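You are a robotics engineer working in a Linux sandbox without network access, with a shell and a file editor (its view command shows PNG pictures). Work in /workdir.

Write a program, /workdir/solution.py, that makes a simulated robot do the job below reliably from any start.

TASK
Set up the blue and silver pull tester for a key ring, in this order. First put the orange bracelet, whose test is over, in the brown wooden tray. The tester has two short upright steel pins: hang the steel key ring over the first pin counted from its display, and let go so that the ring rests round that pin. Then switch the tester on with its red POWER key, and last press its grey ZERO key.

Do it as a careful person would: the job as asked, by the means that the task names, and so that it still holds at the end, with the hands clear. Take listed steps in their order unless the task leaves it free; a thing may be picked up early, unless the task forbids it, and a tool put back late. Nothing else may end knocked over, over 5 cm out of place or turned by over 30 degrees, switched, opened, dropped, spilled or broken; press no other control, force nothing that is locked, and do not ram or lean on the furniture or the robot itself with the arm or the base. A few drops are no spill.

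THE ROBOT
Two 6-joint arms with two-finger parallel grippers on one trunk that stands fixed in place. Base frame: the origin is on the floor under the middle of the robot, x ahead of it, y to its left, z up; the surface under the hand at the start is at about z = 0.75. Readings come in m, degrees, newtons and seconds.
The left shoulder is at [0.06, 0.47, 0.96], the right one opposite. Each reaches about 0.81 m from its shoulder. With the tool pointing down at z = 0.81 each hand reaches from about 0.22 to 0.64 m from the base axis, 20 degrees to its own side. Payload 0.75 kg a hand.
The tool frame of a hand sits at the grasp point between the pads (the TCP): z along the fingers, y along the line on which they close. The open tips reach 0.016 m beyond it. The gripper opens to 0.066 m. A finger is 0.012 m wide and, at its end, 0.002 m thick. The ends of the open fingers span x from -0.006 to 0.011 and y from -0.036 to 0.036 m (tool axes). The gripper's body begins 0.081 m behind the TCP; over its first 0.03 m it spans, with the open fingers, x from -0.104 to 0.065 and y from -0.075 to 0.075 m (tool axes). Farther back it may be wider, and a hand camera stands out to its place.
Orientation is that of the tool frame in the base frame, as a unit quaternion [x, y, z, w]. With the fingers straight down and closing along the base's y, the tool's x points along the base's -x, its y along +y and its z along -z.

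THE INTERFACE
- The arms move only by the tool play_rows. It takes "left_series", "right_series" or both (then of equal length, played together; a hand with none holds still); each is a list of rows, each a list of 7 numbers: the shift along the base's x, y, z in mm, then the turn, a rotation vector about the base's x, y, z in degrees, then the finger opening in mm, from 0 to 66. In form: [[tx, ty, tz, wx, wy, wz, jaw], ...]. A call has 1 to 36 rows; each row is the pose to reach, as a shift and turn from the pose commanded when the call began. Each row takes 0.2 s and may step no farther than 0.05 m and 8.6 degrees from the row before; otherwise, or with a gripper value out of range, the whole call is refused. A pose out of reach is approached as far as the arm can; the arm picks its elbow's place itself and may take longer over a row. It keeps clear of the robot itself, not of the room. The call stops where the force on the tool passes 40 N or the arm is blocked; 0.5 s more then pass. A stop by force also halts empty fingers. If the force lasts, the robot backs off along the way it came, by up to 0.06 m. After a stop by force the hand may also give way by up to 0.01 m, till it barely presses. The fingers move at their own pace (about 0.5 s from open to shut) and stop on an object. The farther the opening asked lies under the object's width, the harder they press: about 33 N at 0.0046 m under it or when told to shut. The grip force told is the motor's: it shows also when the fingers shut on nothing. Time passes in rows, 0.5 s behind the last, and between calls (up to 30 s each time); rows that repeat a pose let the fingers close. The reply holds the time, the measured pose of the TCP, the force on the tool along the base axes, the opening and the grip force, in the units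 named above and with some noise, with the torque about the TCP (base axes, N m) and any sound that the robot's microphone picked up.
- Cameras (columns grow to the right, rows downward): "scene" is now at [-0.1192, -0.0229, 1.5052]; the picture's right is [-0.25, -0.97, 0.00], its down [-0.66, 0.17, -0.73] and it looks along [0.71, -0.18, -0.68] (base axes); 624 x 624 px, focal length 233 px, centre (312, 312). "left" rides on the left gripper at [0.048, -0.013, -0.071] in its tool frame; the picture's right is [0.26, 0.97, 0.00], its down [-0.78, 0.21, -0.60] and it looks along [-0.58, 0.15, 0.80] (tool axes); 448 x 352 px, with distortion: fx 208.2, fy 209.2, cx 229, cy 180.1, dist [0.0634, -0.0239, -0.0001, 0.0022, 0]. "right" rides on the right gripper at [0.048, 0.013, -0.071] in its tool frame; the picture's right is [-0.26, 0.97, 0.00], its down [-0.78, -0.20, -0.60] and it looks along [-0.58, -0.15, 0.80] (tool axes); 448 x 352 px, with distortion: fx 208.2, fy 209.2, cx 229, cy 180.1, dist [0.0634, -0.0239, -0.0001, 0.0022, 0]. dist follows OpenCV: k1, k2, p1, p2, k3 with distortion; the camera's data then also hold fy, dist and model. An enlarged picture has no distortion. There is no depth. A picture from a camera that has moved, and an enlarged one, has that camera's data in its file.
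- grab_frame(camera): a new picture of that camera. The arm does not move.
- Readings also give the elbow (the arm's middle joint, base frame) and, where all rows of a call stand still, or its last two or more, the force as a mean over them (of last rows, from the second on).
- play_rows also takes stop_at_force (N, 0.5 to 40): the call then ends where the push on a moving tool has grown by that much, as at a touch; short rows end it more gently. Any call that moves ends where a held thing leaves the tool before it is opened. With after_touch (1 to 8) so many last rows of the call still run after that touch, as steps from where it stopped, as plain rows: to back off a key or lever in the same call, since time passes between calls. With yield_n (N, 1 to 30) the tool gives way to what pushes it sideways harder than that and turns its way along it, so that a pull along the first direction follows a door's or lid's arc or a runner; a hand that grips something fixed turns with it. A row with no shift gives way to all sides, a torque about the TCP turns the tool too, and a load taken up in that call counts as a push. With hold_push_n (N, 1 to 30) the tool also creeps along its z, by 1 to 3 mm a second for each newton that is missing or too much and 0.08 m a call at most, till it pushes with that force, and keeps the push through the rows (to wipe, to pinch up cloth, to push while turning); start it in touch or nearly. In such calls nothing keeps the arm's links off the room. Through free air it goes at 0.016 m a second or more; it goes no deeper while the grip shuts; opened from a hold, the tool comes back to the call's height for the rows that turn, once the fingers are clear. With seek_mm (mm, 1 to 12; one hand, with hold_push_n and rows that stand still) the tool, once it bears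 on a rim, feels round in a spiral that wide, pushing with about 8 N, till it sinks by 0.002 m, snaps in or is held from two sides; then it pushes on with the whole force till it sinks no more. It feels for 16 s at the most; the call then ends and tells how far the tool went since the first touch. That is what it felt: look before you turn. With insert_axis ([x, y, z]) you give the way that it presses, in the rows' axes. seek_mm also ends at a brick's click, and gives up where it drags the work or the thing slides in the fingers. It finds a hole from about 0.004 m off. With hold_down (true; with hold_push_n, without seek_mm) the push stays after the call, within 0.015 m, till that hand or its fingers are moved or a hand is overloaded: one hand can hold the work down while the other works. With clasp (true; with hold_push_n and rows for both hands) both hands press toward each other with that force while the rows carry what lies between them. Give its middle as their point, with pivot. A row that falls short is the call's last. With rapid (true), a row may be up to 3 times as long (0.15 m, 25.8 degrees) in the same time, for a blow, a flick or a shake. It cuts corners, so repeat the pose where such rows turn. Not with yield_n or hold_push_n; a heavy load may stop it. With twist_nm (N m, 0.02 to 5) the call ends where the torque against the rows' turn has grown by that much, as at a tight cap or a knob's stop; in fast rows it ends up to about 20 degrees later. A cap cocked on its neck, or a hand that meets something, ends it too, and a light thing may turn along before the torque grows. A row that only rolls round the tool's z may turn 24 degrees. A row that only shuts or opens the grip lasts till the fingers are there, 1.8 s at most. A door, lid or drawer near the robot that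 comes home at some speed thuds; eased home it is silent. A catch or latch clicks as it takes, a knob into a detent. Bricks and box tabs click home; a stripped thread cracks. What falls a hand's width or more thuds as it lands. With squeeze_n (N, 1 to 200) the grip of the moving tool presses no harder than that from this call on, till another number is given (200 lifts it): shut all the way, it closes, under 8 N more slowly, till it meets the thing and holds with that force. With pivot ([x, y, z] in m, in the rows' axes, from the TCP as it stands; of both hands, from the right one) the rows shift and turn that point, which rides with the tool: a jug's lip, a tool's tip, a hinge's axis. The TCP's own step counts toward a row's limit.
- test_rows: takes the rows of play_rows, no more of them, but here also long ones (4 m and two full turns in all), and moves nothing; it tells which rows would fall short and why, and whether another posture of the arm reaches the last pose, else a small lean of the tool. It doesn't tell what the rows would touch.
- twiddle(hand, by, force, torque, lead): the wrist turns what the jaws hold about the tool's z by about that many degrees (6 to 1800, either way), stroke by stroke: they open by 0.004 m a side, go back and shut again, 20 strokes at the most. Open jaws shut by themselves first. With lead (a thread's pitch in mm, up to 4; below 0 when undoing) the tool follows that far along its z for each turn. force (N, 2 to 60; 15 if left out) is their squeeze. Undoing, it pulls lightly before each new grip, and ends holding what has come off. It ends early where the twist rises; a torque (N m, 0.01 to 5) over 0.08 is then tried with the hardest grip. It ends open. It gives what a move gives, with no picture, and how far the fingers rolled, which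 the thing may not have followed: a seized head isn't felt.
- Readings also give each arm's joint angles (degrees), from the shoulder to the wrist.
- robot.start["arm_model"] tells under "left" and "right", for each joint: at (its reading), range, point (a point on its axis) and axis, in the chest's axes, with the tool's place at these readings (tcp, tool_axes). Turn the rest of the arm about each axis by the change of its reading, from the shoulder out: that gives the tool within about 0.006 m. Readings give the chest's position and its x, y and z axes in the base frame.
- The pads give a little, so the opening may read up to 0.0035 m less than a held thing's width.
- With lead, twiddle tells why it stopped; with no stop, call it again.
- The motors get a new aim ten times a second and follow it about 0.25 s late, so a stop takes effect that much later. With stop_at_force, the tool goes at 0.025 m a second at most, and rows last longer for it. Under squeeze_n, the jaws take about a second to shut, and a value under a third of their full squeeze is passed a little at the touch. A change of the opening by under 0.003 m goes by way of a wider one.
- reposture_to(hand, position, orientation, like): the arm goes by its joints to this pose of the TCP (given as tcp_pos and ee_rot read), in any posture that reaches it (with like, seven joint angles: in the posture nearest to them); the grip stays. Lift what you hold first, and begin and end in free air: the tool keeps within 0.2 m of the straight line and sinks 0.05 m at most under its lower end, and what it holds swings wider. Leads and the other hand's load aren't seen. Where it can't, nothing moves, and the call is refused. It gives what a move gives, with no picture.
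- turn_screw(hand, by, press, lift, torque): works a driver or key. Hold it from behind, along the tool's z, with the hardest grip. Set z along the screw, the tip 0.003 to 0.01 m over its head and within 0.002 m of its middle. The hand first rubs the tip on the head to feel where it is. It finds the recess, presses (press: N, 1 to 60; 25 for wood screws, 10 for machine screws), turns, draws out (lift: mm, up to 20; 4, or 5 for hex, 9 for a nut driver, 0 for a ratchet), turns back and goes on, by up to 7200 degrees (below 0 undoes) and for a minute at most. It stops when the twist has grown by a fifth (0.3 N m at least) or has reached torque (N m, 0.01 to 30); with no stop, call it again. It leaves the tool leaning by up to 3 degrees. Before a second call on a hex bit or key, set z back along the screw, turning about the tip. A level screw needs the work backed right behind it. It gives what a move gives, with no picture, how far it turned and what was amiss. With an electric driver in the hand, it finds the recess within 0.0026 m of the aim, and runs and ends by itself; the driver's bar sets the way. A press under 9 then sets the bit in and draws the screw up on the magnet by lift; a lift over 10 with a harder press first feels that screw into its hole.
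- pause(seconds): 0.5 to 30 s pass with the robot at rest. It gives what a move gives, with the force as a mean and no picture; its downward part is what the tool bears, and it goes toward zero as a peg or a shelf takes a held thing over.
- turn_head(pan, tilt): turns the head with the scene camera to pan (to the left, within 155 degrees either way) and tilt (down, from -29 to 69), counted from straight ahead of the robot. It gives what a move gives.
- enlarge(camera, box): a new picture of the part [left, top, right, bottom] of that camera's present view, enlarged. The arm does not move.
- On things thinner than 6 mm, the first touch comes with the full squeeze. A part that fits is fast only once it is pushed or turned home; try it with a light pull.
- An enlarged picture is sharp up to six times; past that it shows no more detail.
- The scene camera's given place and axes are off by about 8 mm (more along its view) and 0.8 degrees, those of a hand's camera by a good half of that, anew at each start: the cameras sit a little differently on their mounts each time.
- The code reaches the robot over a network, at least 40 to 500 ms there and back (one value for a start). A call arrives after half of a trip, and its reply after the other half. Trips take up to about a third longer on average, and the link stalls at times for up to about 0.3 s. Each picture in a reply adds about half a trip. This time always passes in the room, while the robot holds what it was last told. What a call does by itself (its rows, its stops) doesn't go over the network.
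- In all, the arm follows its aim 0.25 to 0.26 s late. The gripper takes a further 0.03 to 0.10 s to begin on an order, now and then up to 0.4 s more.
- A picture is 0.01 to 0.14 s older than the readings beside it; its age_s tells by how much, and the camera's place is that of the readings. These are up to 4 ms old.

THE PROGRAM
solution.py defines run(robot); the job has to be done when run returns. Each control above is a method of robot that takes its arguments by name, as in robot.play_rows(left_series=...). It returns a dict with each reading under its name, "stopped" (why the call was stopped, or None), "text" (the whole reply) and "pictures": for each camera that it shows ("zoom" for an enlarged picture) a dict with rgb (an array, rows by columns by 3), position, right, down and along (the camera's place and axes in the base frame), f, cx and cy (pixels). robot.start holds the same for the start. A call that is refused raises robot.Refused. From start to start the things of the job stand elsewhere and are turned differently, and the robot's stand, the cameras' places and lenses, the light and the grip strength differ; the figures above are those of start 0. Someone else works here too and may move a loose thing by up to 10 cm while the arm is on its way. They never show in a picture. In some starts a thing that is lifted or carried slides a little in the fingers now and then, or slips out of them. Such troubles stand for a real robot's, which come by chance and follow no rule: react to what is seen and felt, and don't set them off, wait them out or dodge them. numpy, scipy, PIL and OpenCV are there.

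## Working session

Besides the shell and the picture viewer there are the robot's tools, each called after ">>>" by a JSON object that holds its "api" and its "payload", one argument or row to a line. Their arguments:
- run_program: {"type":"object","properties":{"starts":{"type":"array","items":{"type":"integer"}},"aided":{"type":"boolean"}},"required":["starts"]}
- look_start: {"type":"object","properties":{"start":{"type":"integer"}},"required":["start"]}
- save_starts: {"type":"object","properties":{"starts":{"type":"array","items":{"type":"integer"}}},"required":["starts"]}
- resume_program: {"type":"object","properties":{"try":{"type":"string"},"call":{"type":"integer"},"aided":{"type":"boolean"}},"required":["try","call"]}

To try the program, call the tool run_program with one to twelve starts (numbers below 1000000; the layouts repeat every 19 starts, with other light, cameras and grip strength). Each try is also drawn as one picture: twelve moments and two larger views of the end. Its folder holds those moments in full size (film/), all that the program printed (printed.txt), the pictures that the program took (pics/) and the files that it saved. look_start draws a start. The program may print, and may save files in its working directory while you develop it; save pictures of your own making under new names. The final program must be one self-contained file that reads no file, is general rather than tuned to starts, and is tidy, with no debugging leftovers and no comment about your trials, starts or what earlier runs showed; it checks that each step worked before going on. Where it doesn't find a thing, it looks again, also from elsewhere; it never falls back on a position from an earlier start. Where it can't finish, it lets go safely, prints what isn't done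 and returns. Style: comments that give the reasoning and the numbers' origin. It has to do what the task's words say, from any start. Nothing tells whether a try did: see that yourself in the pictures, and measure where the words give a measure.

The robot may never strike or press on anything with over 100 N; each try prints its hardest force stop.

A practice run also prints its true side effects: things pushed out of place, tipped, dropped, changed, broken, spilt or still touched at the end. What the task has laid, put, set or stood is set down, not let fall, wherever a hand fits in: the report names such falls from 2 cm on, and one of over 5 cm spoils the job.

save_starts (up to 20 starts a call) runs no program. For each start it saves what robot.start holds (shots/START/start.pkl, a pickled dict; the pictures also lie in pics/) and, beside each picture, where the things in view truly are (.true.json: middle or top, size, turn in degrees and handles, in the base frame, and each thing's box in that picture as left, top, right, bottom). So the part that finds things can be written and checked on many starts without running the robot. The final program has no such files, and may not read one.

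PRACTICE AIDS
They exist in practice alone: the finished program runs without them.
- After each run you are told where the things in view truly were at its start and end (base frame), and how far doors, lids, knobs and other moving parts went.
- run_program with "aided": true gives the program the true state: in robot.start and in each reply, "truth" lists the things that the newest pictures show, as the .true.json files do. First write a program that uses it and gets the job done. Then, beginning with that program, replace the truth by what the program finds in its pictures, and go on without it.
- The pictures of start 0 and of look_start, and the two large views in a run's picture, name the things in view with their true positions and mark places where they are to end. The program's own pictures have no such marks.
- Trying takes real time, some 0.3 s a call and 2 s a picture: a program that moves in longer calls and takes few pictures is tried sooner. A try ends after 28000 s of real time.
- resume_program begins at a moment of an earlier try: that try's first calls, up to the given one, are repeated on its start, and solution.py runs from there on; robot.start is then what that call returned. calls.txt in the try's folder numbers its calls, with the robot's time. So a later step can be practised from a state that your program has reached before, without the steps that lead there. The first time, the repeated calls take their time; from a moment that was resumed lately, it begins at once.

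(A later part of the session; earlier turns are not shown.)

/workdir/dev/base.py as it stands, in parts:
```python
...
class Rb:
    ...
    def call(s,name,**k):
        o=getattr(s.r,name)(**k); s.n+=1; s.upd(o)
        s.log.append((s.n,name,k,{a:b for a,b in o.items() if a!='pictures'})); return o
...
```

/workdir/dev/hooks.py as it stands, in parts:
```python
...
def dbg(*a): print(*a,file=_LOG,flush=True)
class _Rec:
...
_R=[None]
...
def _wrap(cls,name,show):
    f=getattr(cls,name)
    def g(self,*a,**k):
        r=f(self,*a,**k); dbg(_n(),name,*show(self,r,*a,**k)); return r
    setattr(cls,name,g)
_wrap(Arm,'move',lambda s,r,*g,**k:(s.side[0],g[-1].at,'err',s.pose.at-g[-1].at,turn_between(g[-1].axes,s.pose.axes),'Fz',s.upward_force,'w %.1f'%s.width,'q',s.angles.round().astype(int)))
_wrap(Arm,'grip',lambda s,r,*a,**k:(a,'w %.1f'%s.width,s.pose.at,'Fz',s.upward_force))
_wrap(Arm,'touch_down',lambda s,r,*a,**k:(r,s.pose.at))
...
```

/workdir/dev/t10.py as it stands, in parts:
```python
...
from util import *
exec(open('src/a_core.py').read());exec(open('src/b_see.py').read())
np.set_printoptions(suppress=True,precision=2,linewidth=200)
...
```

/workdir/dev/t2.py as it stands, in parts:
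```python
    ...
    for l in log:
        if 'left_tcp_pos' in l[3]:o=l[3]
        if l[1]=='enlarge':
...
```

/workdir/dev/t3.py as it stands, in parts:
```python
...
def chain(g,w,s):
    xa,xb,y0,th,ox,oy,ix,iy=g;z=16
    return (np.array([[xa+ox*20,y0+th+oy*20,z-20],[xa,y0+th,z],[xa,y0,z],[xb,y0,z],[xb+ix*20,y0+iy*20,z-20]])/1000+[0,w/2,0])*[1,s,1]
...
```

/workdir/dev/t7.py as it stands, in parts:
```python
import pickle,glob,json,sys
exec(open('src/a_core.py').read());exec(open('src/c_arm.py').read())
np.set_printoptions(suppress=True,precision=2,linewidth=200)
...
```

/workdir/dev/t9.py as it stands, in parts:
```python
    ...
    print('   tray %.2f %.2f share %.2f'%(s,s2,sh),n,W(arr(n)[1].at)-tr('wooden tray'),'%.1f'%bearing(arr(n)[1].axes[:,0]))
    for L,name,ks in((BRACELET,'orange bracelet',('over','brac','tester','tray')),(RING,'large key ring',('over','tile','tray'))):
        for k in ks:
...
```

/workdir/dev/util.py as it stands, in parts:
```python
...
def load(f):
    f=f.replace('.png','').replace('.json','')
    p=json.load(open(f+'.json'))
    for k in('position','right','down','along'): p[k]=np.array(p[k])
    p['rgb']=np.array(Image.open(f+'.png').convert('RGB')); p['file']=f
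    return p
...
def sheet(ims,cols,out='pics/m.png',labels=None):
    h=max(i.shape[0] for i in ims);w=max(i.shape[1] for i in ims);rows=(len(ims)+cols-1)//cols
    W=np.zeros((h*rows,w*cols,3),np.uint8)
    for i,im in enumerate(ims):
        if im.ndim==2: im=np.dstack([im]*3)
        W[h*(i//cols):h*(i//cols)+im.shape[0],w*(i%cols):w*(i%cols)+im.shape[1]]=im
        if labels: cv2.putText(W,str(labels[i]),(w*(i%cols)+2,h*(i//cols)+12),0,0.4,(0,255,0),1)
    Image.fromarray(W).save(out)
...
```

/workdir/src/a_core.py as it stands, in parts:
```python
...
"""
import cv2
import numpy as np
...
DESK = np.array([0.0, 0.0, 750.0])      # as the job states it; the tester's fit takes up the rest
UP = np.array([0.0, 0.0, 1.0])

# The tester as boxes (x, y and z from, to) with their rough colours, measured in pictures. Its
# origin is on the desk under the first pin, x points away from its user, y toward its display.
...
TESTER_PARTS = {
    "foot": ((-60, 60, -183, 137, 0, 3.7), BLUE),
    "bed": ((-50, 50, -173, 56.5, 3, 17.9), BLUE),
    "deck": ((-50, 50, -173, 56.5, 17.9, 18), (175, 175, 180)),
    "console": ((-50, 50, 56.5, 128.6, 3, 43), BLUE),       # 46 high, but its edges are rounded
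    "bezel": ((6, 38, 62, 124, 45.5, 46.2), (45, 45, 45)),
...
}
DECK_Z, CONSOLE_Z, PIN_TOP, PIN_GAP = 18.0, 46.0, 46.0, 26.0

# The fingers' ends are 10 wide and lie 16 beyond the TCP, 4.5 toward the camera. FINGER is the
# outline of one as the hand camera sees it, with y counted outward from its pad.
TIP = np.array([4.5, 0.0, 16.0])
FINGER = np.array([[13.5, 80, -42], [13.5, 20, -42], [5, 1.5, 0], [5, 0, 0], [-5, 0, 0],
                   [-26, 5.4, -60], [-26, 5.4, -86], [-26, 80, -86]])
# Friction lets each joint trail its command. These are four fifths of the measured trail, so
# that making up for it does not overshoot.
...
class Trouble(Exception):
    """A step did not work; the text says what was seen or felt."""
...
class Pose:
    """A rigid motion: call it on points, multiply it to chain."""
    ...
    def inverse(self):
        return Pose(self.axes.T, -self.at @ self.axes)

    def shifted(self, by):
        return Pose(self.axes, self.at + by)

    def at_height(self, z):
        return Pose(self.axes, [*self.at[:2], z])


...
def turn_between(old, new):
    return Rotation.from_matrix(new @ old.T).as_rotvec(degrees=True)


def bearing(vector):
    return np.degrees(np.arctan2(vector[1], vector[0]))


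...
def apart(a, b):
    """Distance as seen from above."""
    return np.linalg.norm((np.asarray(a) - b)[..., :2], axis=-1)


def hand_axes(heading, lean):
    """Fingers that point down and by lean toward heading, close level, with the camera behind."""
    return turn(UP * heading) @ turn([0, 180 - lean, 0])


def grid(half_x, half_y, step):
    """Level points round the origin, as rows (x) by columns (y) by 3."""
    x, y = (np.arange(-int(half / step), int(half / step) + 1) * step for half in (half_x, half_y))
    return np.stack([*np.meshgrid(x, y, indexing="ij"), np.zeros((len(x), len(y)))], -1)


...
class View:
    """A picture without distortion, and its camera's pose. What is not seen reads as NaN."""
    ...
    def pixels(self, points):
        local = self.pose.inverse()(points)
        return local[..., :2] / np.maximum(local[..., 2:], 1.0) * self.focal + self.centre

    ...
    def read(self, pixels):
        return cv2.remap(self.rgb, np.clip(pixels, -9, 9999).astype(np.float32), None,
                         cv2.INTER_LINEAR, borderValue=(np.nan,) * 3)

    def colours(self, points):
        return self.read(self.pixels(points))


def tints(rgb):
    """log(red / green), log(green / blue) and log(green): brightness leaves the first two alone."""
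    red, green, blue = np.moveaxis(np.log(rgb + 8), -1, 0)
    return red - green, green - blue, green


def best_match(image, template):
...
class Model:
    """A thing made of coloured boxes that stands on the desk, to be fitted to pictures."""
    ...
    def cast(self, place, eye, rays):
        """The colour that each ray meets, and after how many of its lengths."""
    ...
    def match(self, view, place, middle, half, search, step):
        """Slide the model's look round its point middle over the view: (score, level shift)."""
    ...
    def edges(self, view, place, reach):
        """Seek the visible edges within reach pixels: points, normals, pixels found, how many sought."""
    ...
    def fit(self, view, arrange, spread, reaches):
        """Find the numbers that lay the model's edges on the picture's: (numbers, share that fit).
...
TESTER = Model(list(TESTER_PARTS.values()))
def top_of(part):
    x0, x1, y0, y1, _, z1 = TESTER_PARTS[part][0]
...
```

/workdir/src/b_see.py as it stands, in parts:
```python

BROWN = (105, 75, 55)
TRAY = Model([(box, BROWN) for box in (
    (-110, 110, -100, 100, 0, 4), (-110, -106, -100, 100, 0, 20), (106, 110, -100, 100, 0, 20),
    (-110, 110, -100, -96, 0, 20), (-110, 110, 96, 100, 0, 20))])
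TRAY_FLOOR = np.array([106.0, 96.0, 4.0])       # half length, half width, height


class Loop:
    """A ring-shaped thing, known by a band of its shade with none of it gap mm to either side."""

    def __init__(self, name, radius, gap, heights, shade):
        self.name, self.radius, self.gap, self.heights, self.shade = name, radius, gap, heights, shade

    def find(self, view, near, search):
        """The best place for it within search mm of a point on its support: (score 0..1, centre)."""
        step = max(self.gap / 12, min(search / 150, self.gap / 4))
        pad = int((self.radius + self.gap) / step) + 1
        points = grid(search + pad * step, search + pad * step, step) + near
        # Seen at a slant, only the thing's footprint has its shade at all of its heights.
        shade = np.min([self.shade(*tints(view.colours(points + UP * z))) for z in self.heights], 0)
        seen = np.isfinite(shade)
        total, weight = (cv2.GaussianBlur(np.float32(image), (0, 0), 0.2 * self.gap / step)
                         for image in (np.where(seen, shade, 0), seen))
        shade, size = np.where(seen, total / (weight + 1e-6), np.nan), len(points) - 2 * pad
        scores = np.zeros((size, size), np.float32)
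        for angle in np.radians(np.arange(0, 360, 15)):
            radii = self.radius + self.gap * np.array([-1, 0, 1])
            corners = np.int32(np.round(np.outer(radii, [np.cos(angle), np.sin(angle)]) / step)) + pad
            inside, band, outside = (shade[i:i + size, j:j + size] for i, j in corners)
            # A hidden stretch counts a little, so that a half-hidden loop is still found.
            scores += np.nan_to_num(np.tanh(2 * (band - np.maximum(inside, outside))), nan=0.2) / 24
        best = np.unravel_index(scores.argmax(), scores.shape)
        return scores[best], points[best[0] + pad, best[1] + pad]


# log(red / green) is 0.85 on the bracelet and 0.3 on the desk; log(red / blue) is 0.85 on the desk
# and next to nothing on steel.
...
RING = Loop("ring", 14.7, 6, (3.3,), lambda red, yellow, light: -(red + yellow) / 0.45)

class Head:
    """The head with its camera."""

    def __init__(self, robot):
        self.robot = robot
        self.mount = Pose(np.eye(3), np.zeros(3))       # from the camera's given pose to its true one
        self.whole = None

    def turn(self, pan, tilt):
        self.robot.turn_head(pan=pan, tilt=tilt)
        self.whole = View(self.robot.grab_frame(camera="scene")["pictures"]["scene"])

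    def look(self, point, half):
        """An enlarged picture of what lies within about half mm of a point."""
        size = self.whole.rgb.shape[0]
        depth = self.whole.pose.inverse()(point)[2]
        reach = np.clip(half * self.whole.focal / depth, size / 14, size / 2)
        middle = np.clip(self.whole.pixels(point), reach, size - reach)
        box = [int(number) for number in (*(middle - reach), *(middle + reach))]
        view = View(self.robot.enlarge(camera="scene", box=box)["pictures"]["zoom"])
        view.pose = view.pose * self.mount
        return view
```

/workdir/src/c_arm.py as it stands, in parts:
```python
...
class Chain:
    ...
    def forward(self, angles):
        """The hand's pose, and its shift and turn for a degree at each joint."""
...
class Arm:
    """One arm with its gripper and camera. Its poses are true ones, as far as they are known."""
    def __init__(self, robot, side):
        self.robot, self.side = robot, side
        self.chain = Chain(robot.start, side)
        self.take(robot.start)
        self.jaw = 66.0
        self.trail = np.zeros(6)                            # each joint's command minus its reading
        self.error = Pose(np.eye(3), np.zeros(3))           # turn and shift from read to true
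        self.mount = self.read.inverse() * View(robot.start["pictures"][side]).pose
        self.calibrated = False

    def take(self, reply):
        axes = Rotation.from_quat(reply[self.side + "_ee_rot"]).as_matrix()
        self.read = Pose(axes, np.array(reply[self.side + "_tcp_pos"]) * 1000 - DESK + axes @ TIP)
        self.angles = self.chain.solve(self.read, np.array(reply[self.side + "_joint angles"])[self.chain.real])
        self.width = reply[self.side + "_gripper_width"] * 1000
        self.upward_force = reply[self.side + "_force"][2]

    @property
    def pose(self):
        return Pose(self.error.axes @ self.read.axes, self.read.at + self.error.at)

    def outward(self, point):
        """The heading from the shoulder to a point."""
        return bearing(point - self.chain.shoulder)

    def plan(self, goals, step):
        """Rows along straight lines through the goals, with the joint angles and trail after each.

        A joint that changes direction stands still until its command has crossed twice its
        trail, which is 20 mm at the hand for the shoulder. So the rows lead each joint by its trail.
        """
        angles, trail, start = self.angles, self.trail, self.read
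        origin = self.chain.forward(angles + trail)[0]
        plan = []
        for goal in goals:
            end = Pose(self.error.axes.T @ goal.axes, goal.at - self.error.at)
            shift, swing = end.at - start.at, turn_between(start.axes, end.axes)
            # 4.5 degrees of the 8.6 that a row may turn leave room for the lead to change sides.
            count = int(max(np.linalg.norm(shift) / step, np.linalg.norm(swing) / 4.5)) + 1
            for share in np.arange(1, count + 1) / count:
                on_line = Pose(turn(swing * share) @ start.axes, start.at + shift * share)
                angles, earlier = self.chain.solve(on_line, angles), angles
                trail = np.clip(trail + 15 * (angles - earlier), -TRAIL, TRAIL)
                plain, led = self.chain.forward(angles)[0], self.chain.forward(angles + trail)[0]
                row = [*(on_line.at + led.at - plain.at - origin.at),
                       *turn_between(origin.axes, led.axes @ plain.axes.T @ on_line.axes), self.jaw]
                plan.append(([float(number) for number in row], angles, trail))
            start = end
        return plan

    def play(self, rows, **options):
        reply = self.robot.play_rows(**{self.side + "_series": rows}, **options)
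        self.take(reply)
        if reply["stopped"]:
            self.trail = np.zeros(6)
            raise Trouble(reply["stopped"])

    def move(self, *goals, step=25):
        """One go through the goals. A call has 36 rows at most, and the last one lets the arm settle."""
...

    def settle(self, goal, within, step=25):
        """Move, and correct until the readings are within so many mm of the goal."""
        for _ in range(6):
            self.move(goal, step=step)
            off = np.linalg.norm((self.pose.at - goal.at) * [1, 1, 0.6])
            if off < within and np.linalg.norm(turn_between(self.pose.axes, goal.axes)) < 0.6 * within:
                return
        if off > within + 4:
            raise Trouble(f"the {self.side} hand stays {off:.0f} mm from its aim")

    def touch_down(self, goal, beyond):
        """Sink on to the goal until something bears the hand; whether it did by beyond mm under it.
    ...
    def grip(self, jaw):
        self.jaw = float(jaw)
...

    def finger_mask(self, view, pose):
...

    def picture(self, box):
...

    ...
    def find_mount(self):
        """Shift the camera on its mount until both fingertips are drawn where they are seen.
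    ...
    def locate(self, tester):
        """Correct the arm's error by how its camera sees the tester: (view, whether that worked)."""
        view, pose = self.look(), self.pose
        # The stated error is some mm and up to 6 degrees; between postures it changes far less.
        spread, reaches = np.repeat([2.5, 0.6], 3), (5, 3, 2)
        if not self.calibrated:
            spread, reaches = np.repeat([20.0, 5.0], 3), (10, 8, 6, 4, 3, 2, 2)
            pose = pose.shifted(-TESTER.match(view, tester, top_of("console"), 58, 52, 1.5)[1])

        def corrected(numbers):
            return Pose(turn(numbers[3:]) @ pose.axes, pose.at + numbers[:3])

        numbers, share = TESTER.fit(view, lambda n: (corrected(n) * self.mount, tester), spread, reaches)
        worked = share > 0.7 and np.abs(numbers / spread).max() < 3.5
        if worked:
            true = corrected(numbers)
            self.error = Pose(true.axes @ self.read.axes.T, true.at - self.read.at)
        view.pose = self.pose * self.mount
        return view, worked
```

View /workdir/pics/m.png

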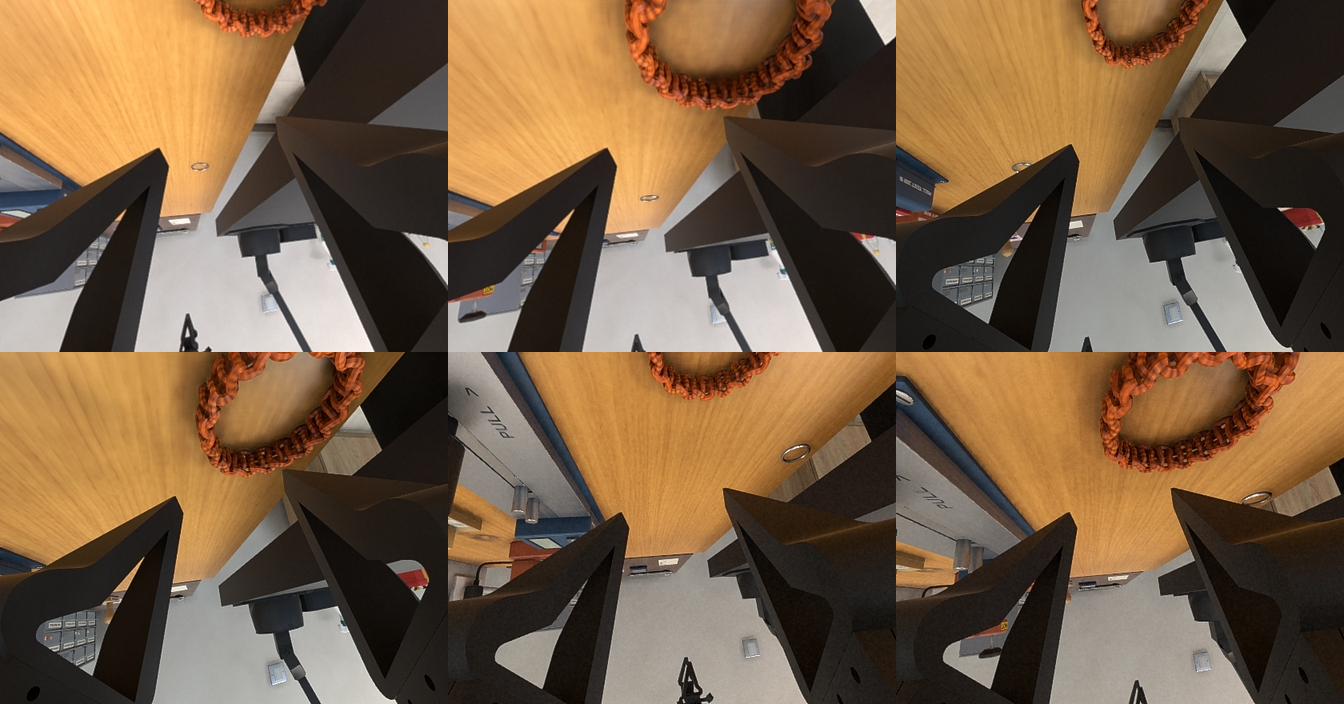

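```bash
cd /workdir && cat > dev/t11.py <<'E'
import pickle,sys
sys.path.insert(0,'dev')
from util import *
exec(open('src/a_core.py').read());exec(open('src/b_see.py').read());exec(open('src/c_arm.py').read())
np.set_printoptions(suppress=True,precision=1,linewidth=200)
L=pickle.load(open('runs/006_start0/rec.pkl','rb'))
class Rb: start=L[0][2]
a=Arm(Rb,'left');a.mount=Pose(a.mount.axes,[48.2,-9.4,-86.9])
E=turn([0,3.8,1]);tester=Pose(np.eye(3),[475,-7,0]);ims=[]
for i,(n,k,o) in enumerate(L):
    if 'left_tcp_pos' in o: a.take(o)
    t=[x for x in o.get('truth',[]) if x['name']=='large key ring']
    if t and i>=27:
        r=np.array(t[0]['centre'])*1000-DESK
        print(i,r,r-a.read.at,a.angles)
    if n=='enlarge' and k['box'][0]==0:
        a.error=Pose(E,[1.5,8,3]);v=View(o['pictures']['zoom'],a.pose*a.mount)
        v.rgb[ndimage.binary_dilation(a.finger_mask(v,a.pose),iterations=2)]=np.nan;pose=a.pose
        cor=lambda n:Pose(turn(n[3:])@pose.axes,pose.at+n[:3])
        n,sh=TESTER.fit(v,lambda n:(cor(n)*a.mount,tester),np.repeat([20.,5],3),(10,8,6,4,3,2,2))
        print('   fit',i,cor(n).at-a.read.at,turn_between(a.read.axes,cor(n).axes),'%.2f'%sh,a.angles)
        v.pose=cor(n)*a.mount
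        im=cv2.resize(o['pictures']['zoom']['rgb'],None,fx=1.5,fy=1.5,interpolation=cv2.INTER_CUBIC)
        th=np.linspace(0,6.28,14)
        pts=[TESTER.edges(v,tester,2)[0]]+[tester(np.c_[6*np.cos(th),6*np.sin(th)+y,th*0+z]) for y in(0,-26) for z in(18,46)]
        for u in v.pixels(np.vstack(pts)): cv2.circle(im,tuple(np.int32((u+.5)*1.5)),1,(0,255,0),-1)
        ims.append(im)
        print('   ring',RING.find(v,np.array([367,13,0]),20))
sheet(ims[1:],2)
E
python3 dev/t11.py
```

```text
   fit 7 [1.8 4.5 3.3] [-1.1  4.   0.8] 0.91 [ 39.7  30.8  83.7  10.1  54.1 -35.6]
   ring (np.float32(0.8830547), array([366. ,  14.5,   0. ]))
   fit 8 [1.6 4.6 3.2] [-1.   3.9  0.8] 0.92 [ 39.7  30.8  83.7  10.1  54.1 -35.6]
   ring (np.float32(0.87394315), array([367. ,  14.5,   0. ]))
   fit 17 [-0.1  6.3  5.4] [0.8 3.9 2.4] 0.82 [58.7 41.1 79.2 -8.5 45.3 12.3]
   ring (np.float32(0.8816893), array([365.,  10.,   0.]))
27 [366.  11.   2.] [ 2.2 11.2  0.9] [58.9 45.6 78.6 -7.5 39.9 11.5]
28 [366.  11.   2.] [ 2.2 11.2  0.9] [58.9 45.6 78.6 -7.5 39.9 11.5]
29 [370.  16.  15.] [ 1.  10.9  0.6] [58.2 44.3 77.9 -7.1 42.9 10.6]
30 [370.  16.  16.] [ 1.  10.9  1.6] [58.2 44.3 77.9 -7.1 42.9 10.6]
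31 [373.  13.  59.] [ 1.5 10.9  0.9] [58.1 40.5 75.8 -6.4 48.5  9.5]
32 [439.  -9.  67.] [1.3 9.8 1.9] [ 51.4  51.3  53.7   3.5  58.7 -21.7]
33 [439. -10.  67.] [1.3 8.8 1.9] [ 51.4  51.3  53.7   3.5  58.7 -21.7]
   fit 33 [2.2 5.8 2. ] [-0.3  3.4  0.6] 0.87 [ 51.4  51.3  53.7   3.5  58.7 -21.7]
   ring (np.float32(0.20000006), array([347.,  -7.,   0.]))
34 [477.  -9.  59.] [1.2 9.1 2.5] [ 48.8  60.8  36.7   3.   67.3 -23.3]
35 [478.  -9.  59.] [1.3 8.9 2.4] [ 48.8  60.9  36.3   2.6  67.5 -23.3]
36 [473.  -8.  51.] [0.5 9.  2.1] [ 49.   60.9  37.7   2.7  66.7 -22.6]
37 [473.  -6.  46.] [1.3 9.5 1.8] [ 49.   60.6  39.3   2.6  65.5 -22.6]
```

View /workdir/pics/m.png

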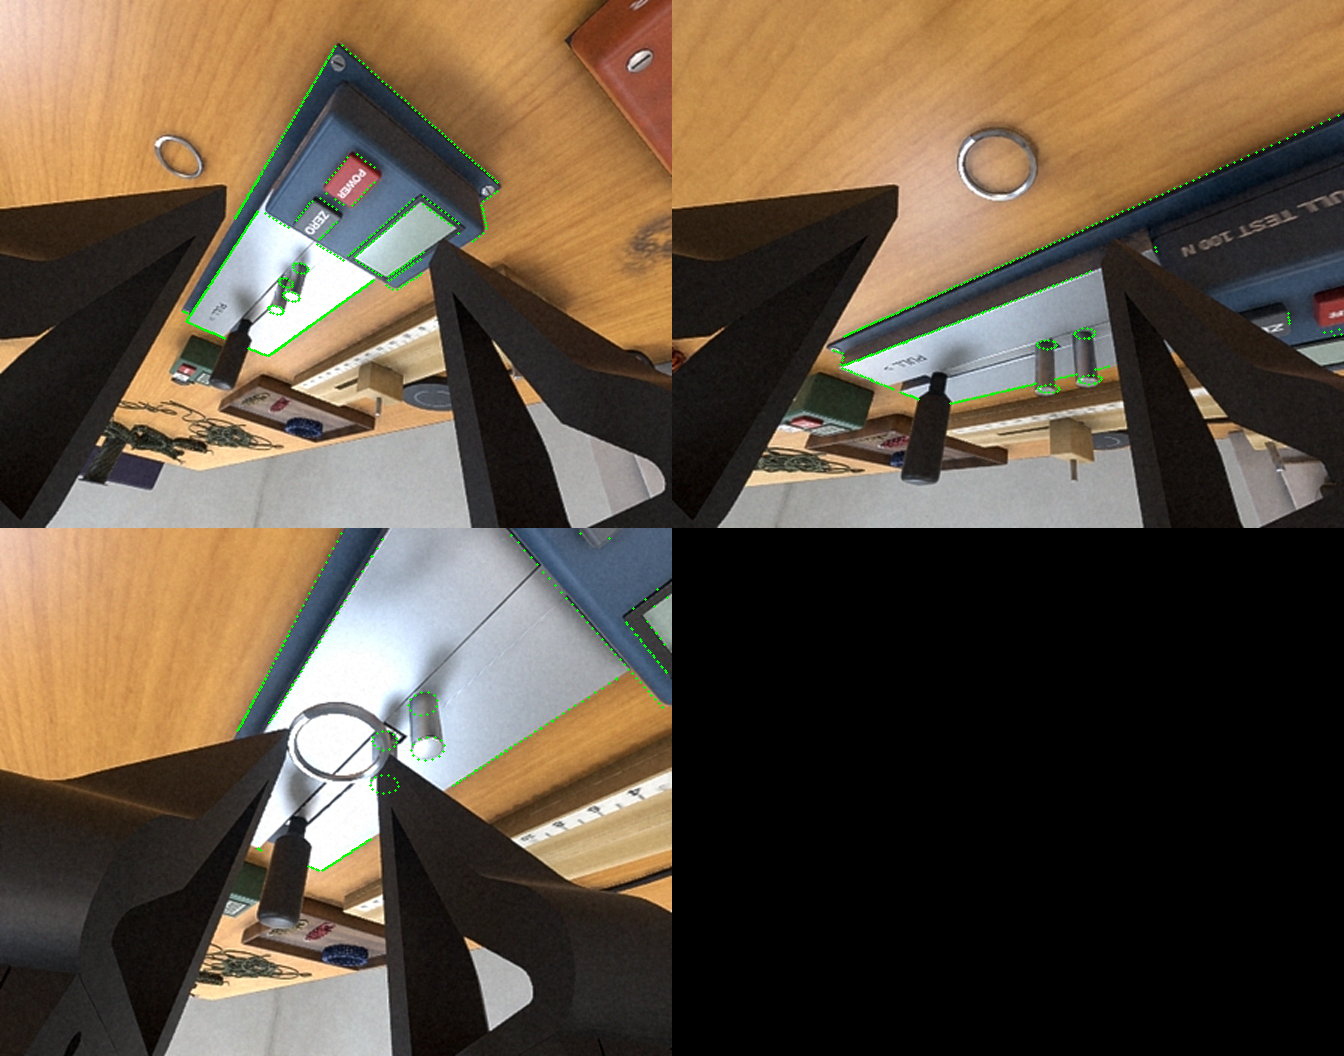

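```bash
cd /workdir && python3 - <<'E'
import re
s=open('src/b_see.py').read()
s=s[:s.index('BROWN =')]+'''BROWN = (105, 75, 55)
# The tray is 220 by 200 by 25, less its rounded edges.
TRAY = Model([(box, BROWN) for box in (
    (-110, 110, -99, 99, 3, 4), (-110, -106, -99, 99, 3, 22), (106, 110, -99, 99, 3, 22),
    (-110, 110, -99, -96, 3, 22), (-110, 110, 96, 99, 3, 22))])
TRAY_FLOOR = np.array([105.0, 95.0, 4.0])       # half length, half width, height


'''+s[s.index('class Loop'):]
s=s.replace('''        shade = np.min([self.shade(*tints(view.colours(points + UP * z))) for z in self.heights], 0)
''','''        shade = np.min([self.shade(*view.against_wood(points + UP * z)) for z in self.heights], 0)
''')
s=s[:s.index('# log(red / green) is')]+'''# Against the wood, log(red / green) is 0.4 higher on the bracelet, log(red / blue) 0.9 lower on steel.
BRACELET = Loop("bracelet", 33, 17, (5, 15),
                lambda red, yellow, light: np.clip(red / 0.15 - 0.8, 0, 1) * np.clip(yellow / 0.2 + 2.5, 0, 1))
RING = Loop("ring", 14.7, 6, (3.3,), lambda red, yellow, light: -(red + yellow) / 0.45)


'''+s[s.index('class Head'):]
s+='''
    def search(self, model, middle, half, turns):
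        """Where on the desk the model's part round its point middle matches best."""
        view, matches = self.look(BENCH, 520), []
        for axes in turn(np.outer(turns, UP)):
            place = Pose(axes, BENCH - axes @ middle * [1, 1, 0])
            score, shift = model.match(view, place, middle, half, 480, half / 24)
            matches.append((score, place.shifted(shift)))
        return max(matches, key=lambda match: match[0])[1]

    def find_tester(self):
        """The tester's place. Its known size and level stand also correct the camera's pose."""
        def arrange(numbers):
            return (given * Pose(turn(numbers[3:6]), numbers[:3]),
                    place * Pose(turn(UP * numbers[8]), [*numbers[6:8], 0]))

        place = self.search(TESTER, np.array([0, 80, 30]), 85, np.arange(-90, 91, 10))
        view = self.look(place([0, -20, 20]), 190)
        given = view.pose
        numbers, share = TESTER.fit(view, arrange, np.array([8, 8, 12, 0.8, 0.8, 0.8, 25, 25, 6]),
                                    (12, 8, 6, 4, 3, 2, 2))
        if share < 0.6:
            raise Trouble("the tester is not seen")
        camera, tester = arrange(numbers)
        self.mount = self.mount * given.inverse() * camera
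        return tester

    def find_tray(self):
        """The tray's place, and a picture of it."""
        def arrange(numbers):
            return view.pose, place * Pose(turn(UP * numbers[2]), [*numbers[:2], 0])

        place = self.search(TRAY, UP * 10, 150, np.arange(-90, 90, 10))
        view = self.look(place.at, 165)
        numbers, share = TRAY.fit(view, arrange, np.array([15, 15, 6]), (16, 10, 6, 4))
        if share < 0.25:
            raise Trouble("the tray is not seen")
        return arrange(numbers)[1], view


def free_spot(view, tray, reached_from):
    """The nearest place on the tray's floor with room for the bracelet, or else the roomiest."""
    step = 1.5
    points = tray(grid(*TRAY_FLOOR[:2], step) + UP * TRAY_FLOOR[2])
    shades = np.dstack([cv2.GaussianBlur(tint, (0, 0), 1) for tint in tints(view.colours(points))])
    # The floor's grain and shadows stay within these differences from its middle colour.
    bare = (np.abs(shades - np.nanmedian(shades, (0, 1))) < [0.2, 0.25, 0.9]).all(-1)
    room = ndimage.distance_transform_edt(np.pad(~ndimage.binary_opening(~bare), 1))[1:-1, 1:-1] * step
    roomy = points[room >= min(room.max(), 48)]     # the bracelet's longer half is 41
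    return roomy[apart(roomy, reached_from).argmin()]


'''
open('src/b_see.py','w').write(s)

s=open('src/a_core.py').read()
s=s.replace('''        return self.read(self.pixels(points))
''','''        return self.read(self.pixels(points))

    def against_wood(self, points):
        """The points' tints less those of the wood in this picture, which cancels its colour cast."""
        red, yellow, light = everywhere = tints(self.rgb[::4, ::4])
        wood = (red + yellow > 0.4) & (light > 4)
        return [tint - (np.median(all_over[wood]) if wood.any() else 0)
                for tint, all_over in zip(tints(self.colours(points)), everywhere)]
''')
s=s.replace('''UP = np.array([0.0, 0.0, 1.0])
''','''UP = np.array([0.0, 0.0, 1.0])
BENCH = np.array([450.0, 0.0, 0.0])     # the middle of what the two arms reach
''')
s=s.replace('''PIN_GAP = 18.0, 46.0, 46.0, 26.0
''','''PIN_GAP = 18.0, 46.0, 46.0, 26.0
# What the hands keep off: the boxes above, the two pins and the knob of the slide.
OBSTACLES = np.array([box for box, _ in TESTER_PARTS.values()]
                     + [(-6, 6, -32, 6, 18, PIN_TOP), (-12, 12, -130, -106, 18, 82)], float)
''')
s=s.replace('''# Friction lets each''','''# The rest of the hand as boxes: the camera, and the gripper's body as the job gives it.
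HAND = [(32, 58, -26, 26, -100, -74), (-108, 60, -75, 75, -130, -97)]
WRIST = 216.0       # from the wrist to the fingertips, by the arm's model
# Friction lets each''')
open('src/a_core.py','w').write(s)

s=open('src/c_arm.py').read()
s=s.replace('''        self.calibrated = False
''','''        self.calibrated = False
        self.inward = -np.sign(self.chain.shoulder[1])      # the way to turn toward the other arm
        self.way_back = []                                  # to where the held thing was taken up
''')
s=s.replace('''    def plan(self''','''    def lean_for(self, point):
        """The lean that keeps the elbow bent at a point.

        With the wrist over 550 from the shoulder, friction alone reads nearly as much as the 40 N
        that stop a call. Past 40 degrees the camera would come too near the desk.
        """
        beyond = apart(point, self.chain.shoulder) - 540
        return float(np.clip(np.degrees(np.arcsin(np.clip(beyond / WRIST, 0, 1))), 15, 40))

    def plan(self''')
s=s.replace('''    def play(self''','''    def manages(self, goals, tester, load):
        """Whether the arm gets through the goals at ease, with the points of load in its hand."""
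        boxes = [np.mgrid[x0:x1:12j, y0:y1:12j, z0:z1:3j].reshape(3, -1).T for x0, x1, y0, y1, z0, z1 in HAND]
        finger = np.linspace(FINGER[[2, 4]], FINGER[[1, 5]], 9).reshape(-1, 3) + [0, self.jaw / 2, 0]
        hand = np.vstack([*boxes, finger, finger * [1, -1, 1], load])
        for row, angles, _ in self.plan(goals, 20):
            points = (tester.inverse() * self.corrected(self.chain.forward(angles)[0]))(hand)[:, None]
            gaps = np.maximum(OBSTACLES[:, 0::2] - points, points - OBSTACLES[:, 1::2]).max(-1)
            # With its elbow or its wrist nearly straight, the arm cannot follow a line.
            if gaps.min() < 4 or min(angles[2] - 25, angles[4] - 15, np.abs(self.chain.limits - angles).min() - 3) < 0:
                return False
        # The robot knows its own body best. The 6 mm toward it leave room for corrections.
        ends = [self.as_read(goal) for goal in goals]
        rows = [[*(end.at - self.read.at - [6, 0, 0]), *turn_between(self.read.axes, end.axes), self.jaw] for end in ends]
        return "fall short" not in self.robot.test_rows(**{self.side + "_series": np.array(rows).tolist()})["text"]

    def play(self''')
s=s.replace('''    @property
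    def pose(self):
        return Pose(self.error.axes @ self.read.axes, self.read.at + self.error.at)
''','''    def corrected(self, read):
        return Pose(self.error.axes @ read.axes, read.at + self.error.at)

    def as_read(self, true):
        return Pose(self.error.axes.T @ true.axes, true.at - self.error.at)

    @property
    def pose(self):
        return self.corrected(self.read)
''').replace("end = Pose(self.error.axes.T @ goal.axes, goal.at - self.error.at)","end = self.as_read(goal)")
s=s.replace('''    def settle(self''','''    def travel(self, goal):
        """Go to a pose over the top of the tester, whose knob is 82 high."""
        if self.pose.at[2] < 100:
            self.move(self.pose.at_height(115))
        if goal.at[2] < 100:
            self.move(goal.at_height(115))
        self.move(goal)

    def park(self):
        """Leave the head camera a free view of the desk."""
        aside = Pose(hand_axes(0, 0), self.chain.shoulder + [240, -90 * self.inward, 90])
        if apart(self.pose.at, aside.at) > 40:
            self.travel(aside)

    def settle(self''')
s=s.replace("np.repeat([2.5, 0.6], 3), (5, 3, 2)","np.repeat([2.5, 0.6], 3), (10, 6, 4, 3, 2)")
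s=s.replace("        def corrected(numbers):","        def moved(numbers):").replace("corrected(n) * self.mount","moved(n) * self.mount").replace("true = corrected(numbers)","true = moved(numbers)")
open('src/c_arm.py','w').write(s)
E
cat > src/d_job.py <<'E'


# ----------------------------------------------------------------------------------- the job

class Job:
    """The steps. Each looks first, acts only if it is not done yet, and looks again afterwards."""

    def __init__(self, robot):
        self.robot, self.head = robot, Head(robot)
        self.left, self.right = Arm(robot, "left"), Arm(robot, "right")
        self.tester = None

    def survey(self, attempt):
        """Clear the view and aim the head, differently at each attempt."""
        self.left.park()
        self.right.park()
        self.head.turn(*((0, 52), (0, 52), (-15, 48), (15, 48))[attempt % 4])
        self.tester = self.tester or self.head.find_tester()

    def patrol(self, arm):
        """Poses from which a hand camera looks down on the desk between robot and tester."""
        return [Pose(hand_axes(60 * arm.inward, -12), [290, y * arm.inward, 130]) for y in (-200, -60, 60, -340, -480)]

    def calibrate(self, arm):
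        if arm.calibrated:
            return
        arm.jaw = 50.0
        for pose in self.patrol(arm):
            arm.travel(pose)
            if arm.find_mount():
                break
        else:
            raise Trouble(f"the {arm.side} camera does not see its fingertips")
        arm.jaw = 66.0
        console = self.tester(top_of("console"))
        for swing in (15, -10, 35):
            axes = hand_axes(arm.outward(console) + swing * arm.inward, 10)
            back = max(50, apart(console, arm.chain.shoulder) - 550)
            arm.travel(Pose(axes, console + turn(UP * bearing(axes[:, 2])) @ [-back, 0, 55 + back / 4]))
            if arm.locate(self.tester)[1]:
                arm.calibrated = True
                return
        raise Trouble(f"the {arm.side} camera does not see the tester")

    def seek(self, thing, arm):
        """Find a thing on the desk: with the head, and failing that with the hand camera."""
        _, centre = thing.find(self.head.look(BENCH, 520), BENCH, 500)
        score, centre = thing.find(self.head.look(centre, 100), centre, 15)
        if score > 0.45:
            return centre
        for pose in self.patrol(arm):
            arm.travel(pose)
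            score, centre = thing.find(arm.look(), pose.at * [1, 1, 0], 200)
            if score > 0.5:
                return centre
        raise Trouble(f"the {thing.name} is not seen")

    def pick_up(self, arm, thing, centre, lean, hold, onward):
        """Grip a thing so that its centre lies at hold in level axes of the hand; gives the way on."""
        def grasp_at(heading):
            return Pose(hand_axes(heading, lean), centre - turn(UP * heading) @ hold)

        arm.jaw = 46.0
        wanted = bearing(onward[0].axes[:, 2])
        rim = turn(np.outer(np.arange(0, 360, 15), UP))[:, 0] * thing.radius * 1.2
        load = (hold + rim) @ hand_axes(0, lean)
        for height, heading in itertools.product((onward[0].at[2], 110), sorted(
                np.arange(-35, 176, 15) * arm.inward, key=lambda heading: abs(heading - wanted))):
            grasp = grasp_at(heading)
            # Backing off along the fingers keeps the thing in the picture.
            hover = grasp.shifted(-grasp.axes[:, 2] * (25 + thing.radius))
            way = [grasp.at_height(height + centre[2]), onward[0].at_height(height), *onward[1:]]
            if arm.manages([hover.at_height(115), hover, grasp, *way], self.tester, load):
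                break
        else:
            raise Trouble(f"the {thing.name} is out of the hand's reach")
        arm.travel(hover)
        arm.settle(hover, 5)
        score, centre = thing.find(arm.look(), centre, 20)
        if score < 0.45:
            raise Trouble(f"the {thing.name} is no longer where it was")
        grasp = grasp_at(heading)
        arm.settle(grasp.at_height(centre[2] + 2 * thing.heights[-1] + 6), 2)
        arm.touch_down(grasp, 6 if thing is RING else 0)
        arm.look()
        arm.grip(0)
        arm.look()
        if not 2 < arm.width < 36:
            raise Trouble(f"the fingers missed the {thing.name}")
        way[0] = grasp.at_height(way[0].at[2])
        return way

    def stow_bracelet(self):
        arm = self.right
        tray, view = self.head.find_tray()
        spot = free_spot(view, tray, arm.chain.shoulder)
        centre = self.seek(BRACELET, arm)
        self.calibrate(arm)
        lean, outward = arm.lean_for(spot), arm.outward(spot)
        hold = np.array([-lean / 5, -BRACELET.radius, -8])

        def holding(point, heading):
            return Pose(hand_axes(heading, lean), point - turn(UP * heading) @ hold)

        seat = holding(spot, outward + 15)
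        gate = holding((arm.chain.shoulder + turn(UP * outward) @ [330, 0, 0]) * [1, 1, 0] + UP * 40, outward + 70)
        way = self.pick_up(arm, BRACELET, centre, lean, hold, [gate, seat.at_height(gate.at[2])])
        arm.move(*way[:2], step=15)
        arm.look()
        self.head.look(arm.pose.at, 120)
        arm.move(way[2], step=15)
        arm.settle(way[2], 4)
        arm.look()
        self.head.look(tray.at, 165)
        arm.touch_down(seat, 8)
        arm.grip(28)
        arm.move(arm.pose.at_height(60), step=10)
        arm.park()
        score, centre = BRACELET.find(self.head.look(tray.at, 165), spot, 100)

    def hang_ring(self):
        arm, tester = self.left, self.tester
        centre = self.seek(RING, arm)
        self.calibrate(arm)
        lean, heading = arm.lean_for(tester.at), bearing(tester.axes[:, 0]) - 70
        hold = np.array([-1.5, 0, -1.5])
        axes = hand_axes(heading, lean)
        gate, near = Pose(axes, tester([-105, 5, 40])), Pose(axes, tester([-38, 15, 60]))
        way = self.pick_up(arm, RING, centre, lean, hold, [gate, near])
        arm.move(*way[:2], step=15)
        score, centre = RING.find(arm.look((140, 70, 320, 211)), arm.pose.at + UP * hold[2], 12)
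        held = arm.pose.inverse()(centre)
        arm.move(near, step=15)
        arm.locate(tester)
        seat = Pose(axes, tester([0, 2, DECK_Z]) - axes @ held)
        arm.settle(seat.at_height(PIN_TOP + 12), 2)
        arm.look((140, 70, 320, 211))
        arm.touch_down(seat, 6)
        arm.look((140, 70, 320, 211))
        arm.grip(41)
        arm.move(arm.pose.at_height(70), step=10)
        arm.jaw = 66.0
        arm.move(Pose(hand_axes(heading, 0), tester([0, 25, 70])))
        arm.look()
        arm.park()
        self.head.look(tester([0, 50, 30]), 100)

    def press(self, key):
        arm, top = self.left, self.tester(top_of(key))
        on_key = Pose(hand_axes(arm.outward(top), arm.lean_for(top)), top)
        arm.jaw = 66.0
        arm.travel(on_key.shifted(-60 * on_key.axes[:, 2]))
        arm.locate(self.tester)
        arm.jaw = 0.0
        arm.settle(on_key.shifted(UP * 12), 2)
        arm.touch_down(on_key, 8)
        arm.look()
        arm.move(on_key.shifted(UP * 30))
        arm.jaw = 66.0
        arm.move(on_key.shifted(-60 * on_key.axes[:, 2]))
        arm.locate(self.tester)
        arm.park()
        self.head.look(self.tester([0, 50, 30]), 100)

    def switch_on(self):
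        self.press("POWER")

    def zero(self):
        self.press("ZERO")

    def let_go(self):
        for arm in (self.left, self.right):
            arm.grip(46)
            arm.park()


def run(robot):
    job = Job(robot)
    for step in (job.stow_bracelet, job.hang_ring, job.switch_on, job.zero):
        for attempt in range(3):
            try:
                job.survey(attempt)
                step()
                break
            except (Trouble, robot.Refused) as trouble:
                print(step.__name__, trouble)
                job.let_go()
E
sed -i 's/^import cv2$/import itertools\n\nimport cv2/' src/a_core.py
cat >> dev/hooks.py <<'E'
def _tr(n):
    t=_R[0].truth.get(n)
    return None if not t else np.array(t.get('centre',t.get('top')))*1000-DESK
_J=[None]
_ji=Job.__init__
def _jinit(s,r): _J[0]=s; _ji(s,r)
Job.__init__=_jinit
def _own(n):
    "truth in the program's frame"
    if _tr(n) is None or _J[0].tester is None: return np.full(3,np.nan)
    return _J[0].tester(_tr(n)-_tr('tester pins')-[0,13,-18])
_N={'ring':'large key ring','bracelet':'orange bracelet'}
def _held(s):
    n=_N['ring' if s.side=='left' else 'bracelet'];d=_own(n)-s.pose.at
    if not np.linalg.norm(d)<60: return ''
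    return 'obj %s tilt %s'%(d@turn(UP*bearing(s.pose.axes[:,2])),_R[0].truth[n].get('tilt'))
_wrap(Loop,'find',lambda s,r,*a:(s.name,'%.2f'%r[0],r[1],'err',(r[1]-_own(_N[s.name]))[:2]))
_wrap(Head,'find_tester',lambda s,r:(r.at,))
_wrap(Head,'find_tray',lambda s,r:(r[0].at,'err',r[0].at-_own('wooden tray')))
_wrap(Arm,'manages',lambda s,r,g,*a:(r,round(bearing(g[2].axes[:,2])),g[2].at))
_print=print
def print(*a,**k):
    _print(*a,**k)
    if 'file' not in k: dbg('PRINT',*a)
E
python3 - <<'E'
s=open('/workdir/dev/hooks.py').read()
s=s.replace("'q',s.angles.round().astype(int)))","'q',s.angles.round().astype(int),_held(s)))").replace("s.pose.at,'Fz',s.upward_force))","s.pose.at,'Fz',s.upward_force,_held(s)))")
open('/workdir/dev/hooks.py','w').write(s)
E
cat > build.sh <<'E'
#!/bin/bash
cd /workdir; cat src/a_core.py src/b_see.py src/c_arm.py src/d_job.py > solution.py
[ "$1" = dev ] && cat dev/hooks.py >> solution.py
python3 -m py_compile solution.py && wc -l solution.py
E
chmod +x build.sh; ./build.sh dev
```

```text
882 solution.py
```

>>> {"api": "run_program", "payload": {
  "starts": [1],
  "aided": true
}}

```text
start 1: the program ran to its end; ended at 175 s after 147 calls; force stops 0; side effects: orange bracelet was let fall 3 cm into its place; picture: runs/008_start1/film.png
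truly, at the start (base frame, m): orange bracelet middle [0.239, -0.16, 0.759], turned 168.0 degrees; wooden tray top [0.715, -0.28, 0.754], turned -90.0 degrees; large key ring middle [0.256, 0.122, 0.752], turned -133.0 degrees; tester pins top [0.525, 0.08, 0.768], turned -90.0 degrees; tester power key middle [0.501, 0.202, 0.798], slid to -0.0 (shut 0.0, open 0.002); tester zero key middle [0.501, 0.17, 0.798], slid to -0.0 (shut 0.0, open 0.002); fuser plunger middle [0.6, 0.33, 0.886], slid to -0.0 (shut 0.0, open 0.022); tester slide middle [0.525, -0.003, 0.789], slid to -0.0 (shut 0.0, open 0.045); blue zip pull middle [0.485, 0.388, 0.754], turned -85.0 degrees; cord end fuser middle [0.6, 0.4, 0.813], turned -90.0 degrees; counter clear key middle [0.506, -0.164, 0.787], slid to -0.0 (shut 0.0, open 0.002); counter add key middle [0.506, -0.196, 0.787], slid to -0.0 (shut 0.0, open 0.002); fuser power key middle [0.57, 0.475, 0.792], slid to -0.0 (shut 0.0, open 0.002); tally counter middle [0.52, -0.18, 0.767], turned -90.0 degrees; jig slider middle [0.685, 0.0, 0.783], slid to 0.0 (shut 0.0, open 0.08); bracelet jig middle [0.685, 0.02, 0.784], turned -90.0 degrees
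truly, at the end (base frame, m): orange bracelet middle [0.744, -0.25, 0.764], turned 68.0 degrees; wooden tray top [0.715, -0.28, 0.754], turned -90.0 degrees; large key ring middle [0.525, 0.097, 0.77], turned 42.0 degrees; tester pins top [0.525, 0.08, 0.768], turned -90.0 degrees; tester power key middle [0.501, 0.202, 0.798], slid to -0.0 (shut 0.0, open 0.002); tester zero key middle [0.501, 0.17, 0.798], slid to -0.0 (shut 0.0, open 0.002); order card middle [0.31, 0.7, 0.75], turned -86.0 degrees; rubber stamp middle [0.5, 0.64, 0.789], turned -80.0 degrees; fuser power key middle [0.57, 0.475, 0.792], slid to -0.0 (shut 0.0, open 0.002); length of olive paracord middle [0.466, -0.663, 0.752]; length of olive paracord middle [0.478, -0.643, 0.752]; ink pad middle [0.43, 0.78, 0.757], turned -90.0 degrees; blue zip pull middle [0.485, 0.388, 0.754], turned -85.0 degrees; lighter button middle [0.348, -0.786, 0.755], slid to -0.0 (shut 0.0, open 0.004); yellow lighter middle [0.313, -0.795, 0.756], turned -177.0 degrees; fuser plunger middle [0.6, 0.33, 0.886], slid to -0.0 (shut 0.0, open 0.022)
truly, parts that move: tester power key slides from 0 (shut) to 2 (open) mm: -0 at the start, -0 to 1.5 on the way, -0 at the end; tester zero key slides from 0 (shut) to 2 (open) mm: -0 at the start, -0 to 1.5 on the way, -0 at the end; fuser plunger slides from 0 (shut) to 22 (open) mm: -0 at the start, -0 to -0 on the way, -0 at the end; tester slide slides from 0 (shut) to 45 (open) mm: -0 at the start, -0 to -0 on the way, -0 at the end; counter clear key slides from 0 (shut) to 2 (open) mm: -0 at the start, -0 to -0 on the way, -0 at the end; counter add key slides from 0 (shut) to 2 (open) mm: -0 at the start, -0 to -0 on the way, -0 at the end; fuser power key slides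 from 0 (shut) to 2 (open) mm: -0 at the start, -0 to -0 on the way, -0 at the end; jig slider slides from 0 (shut) to 80 (open) mm: 0 at the start, 0 to 0 on the way, 0 at the end
hang_ring stopped in row 13 (left hand): the held thing left the tool; the commanded pose is now the measured one
```

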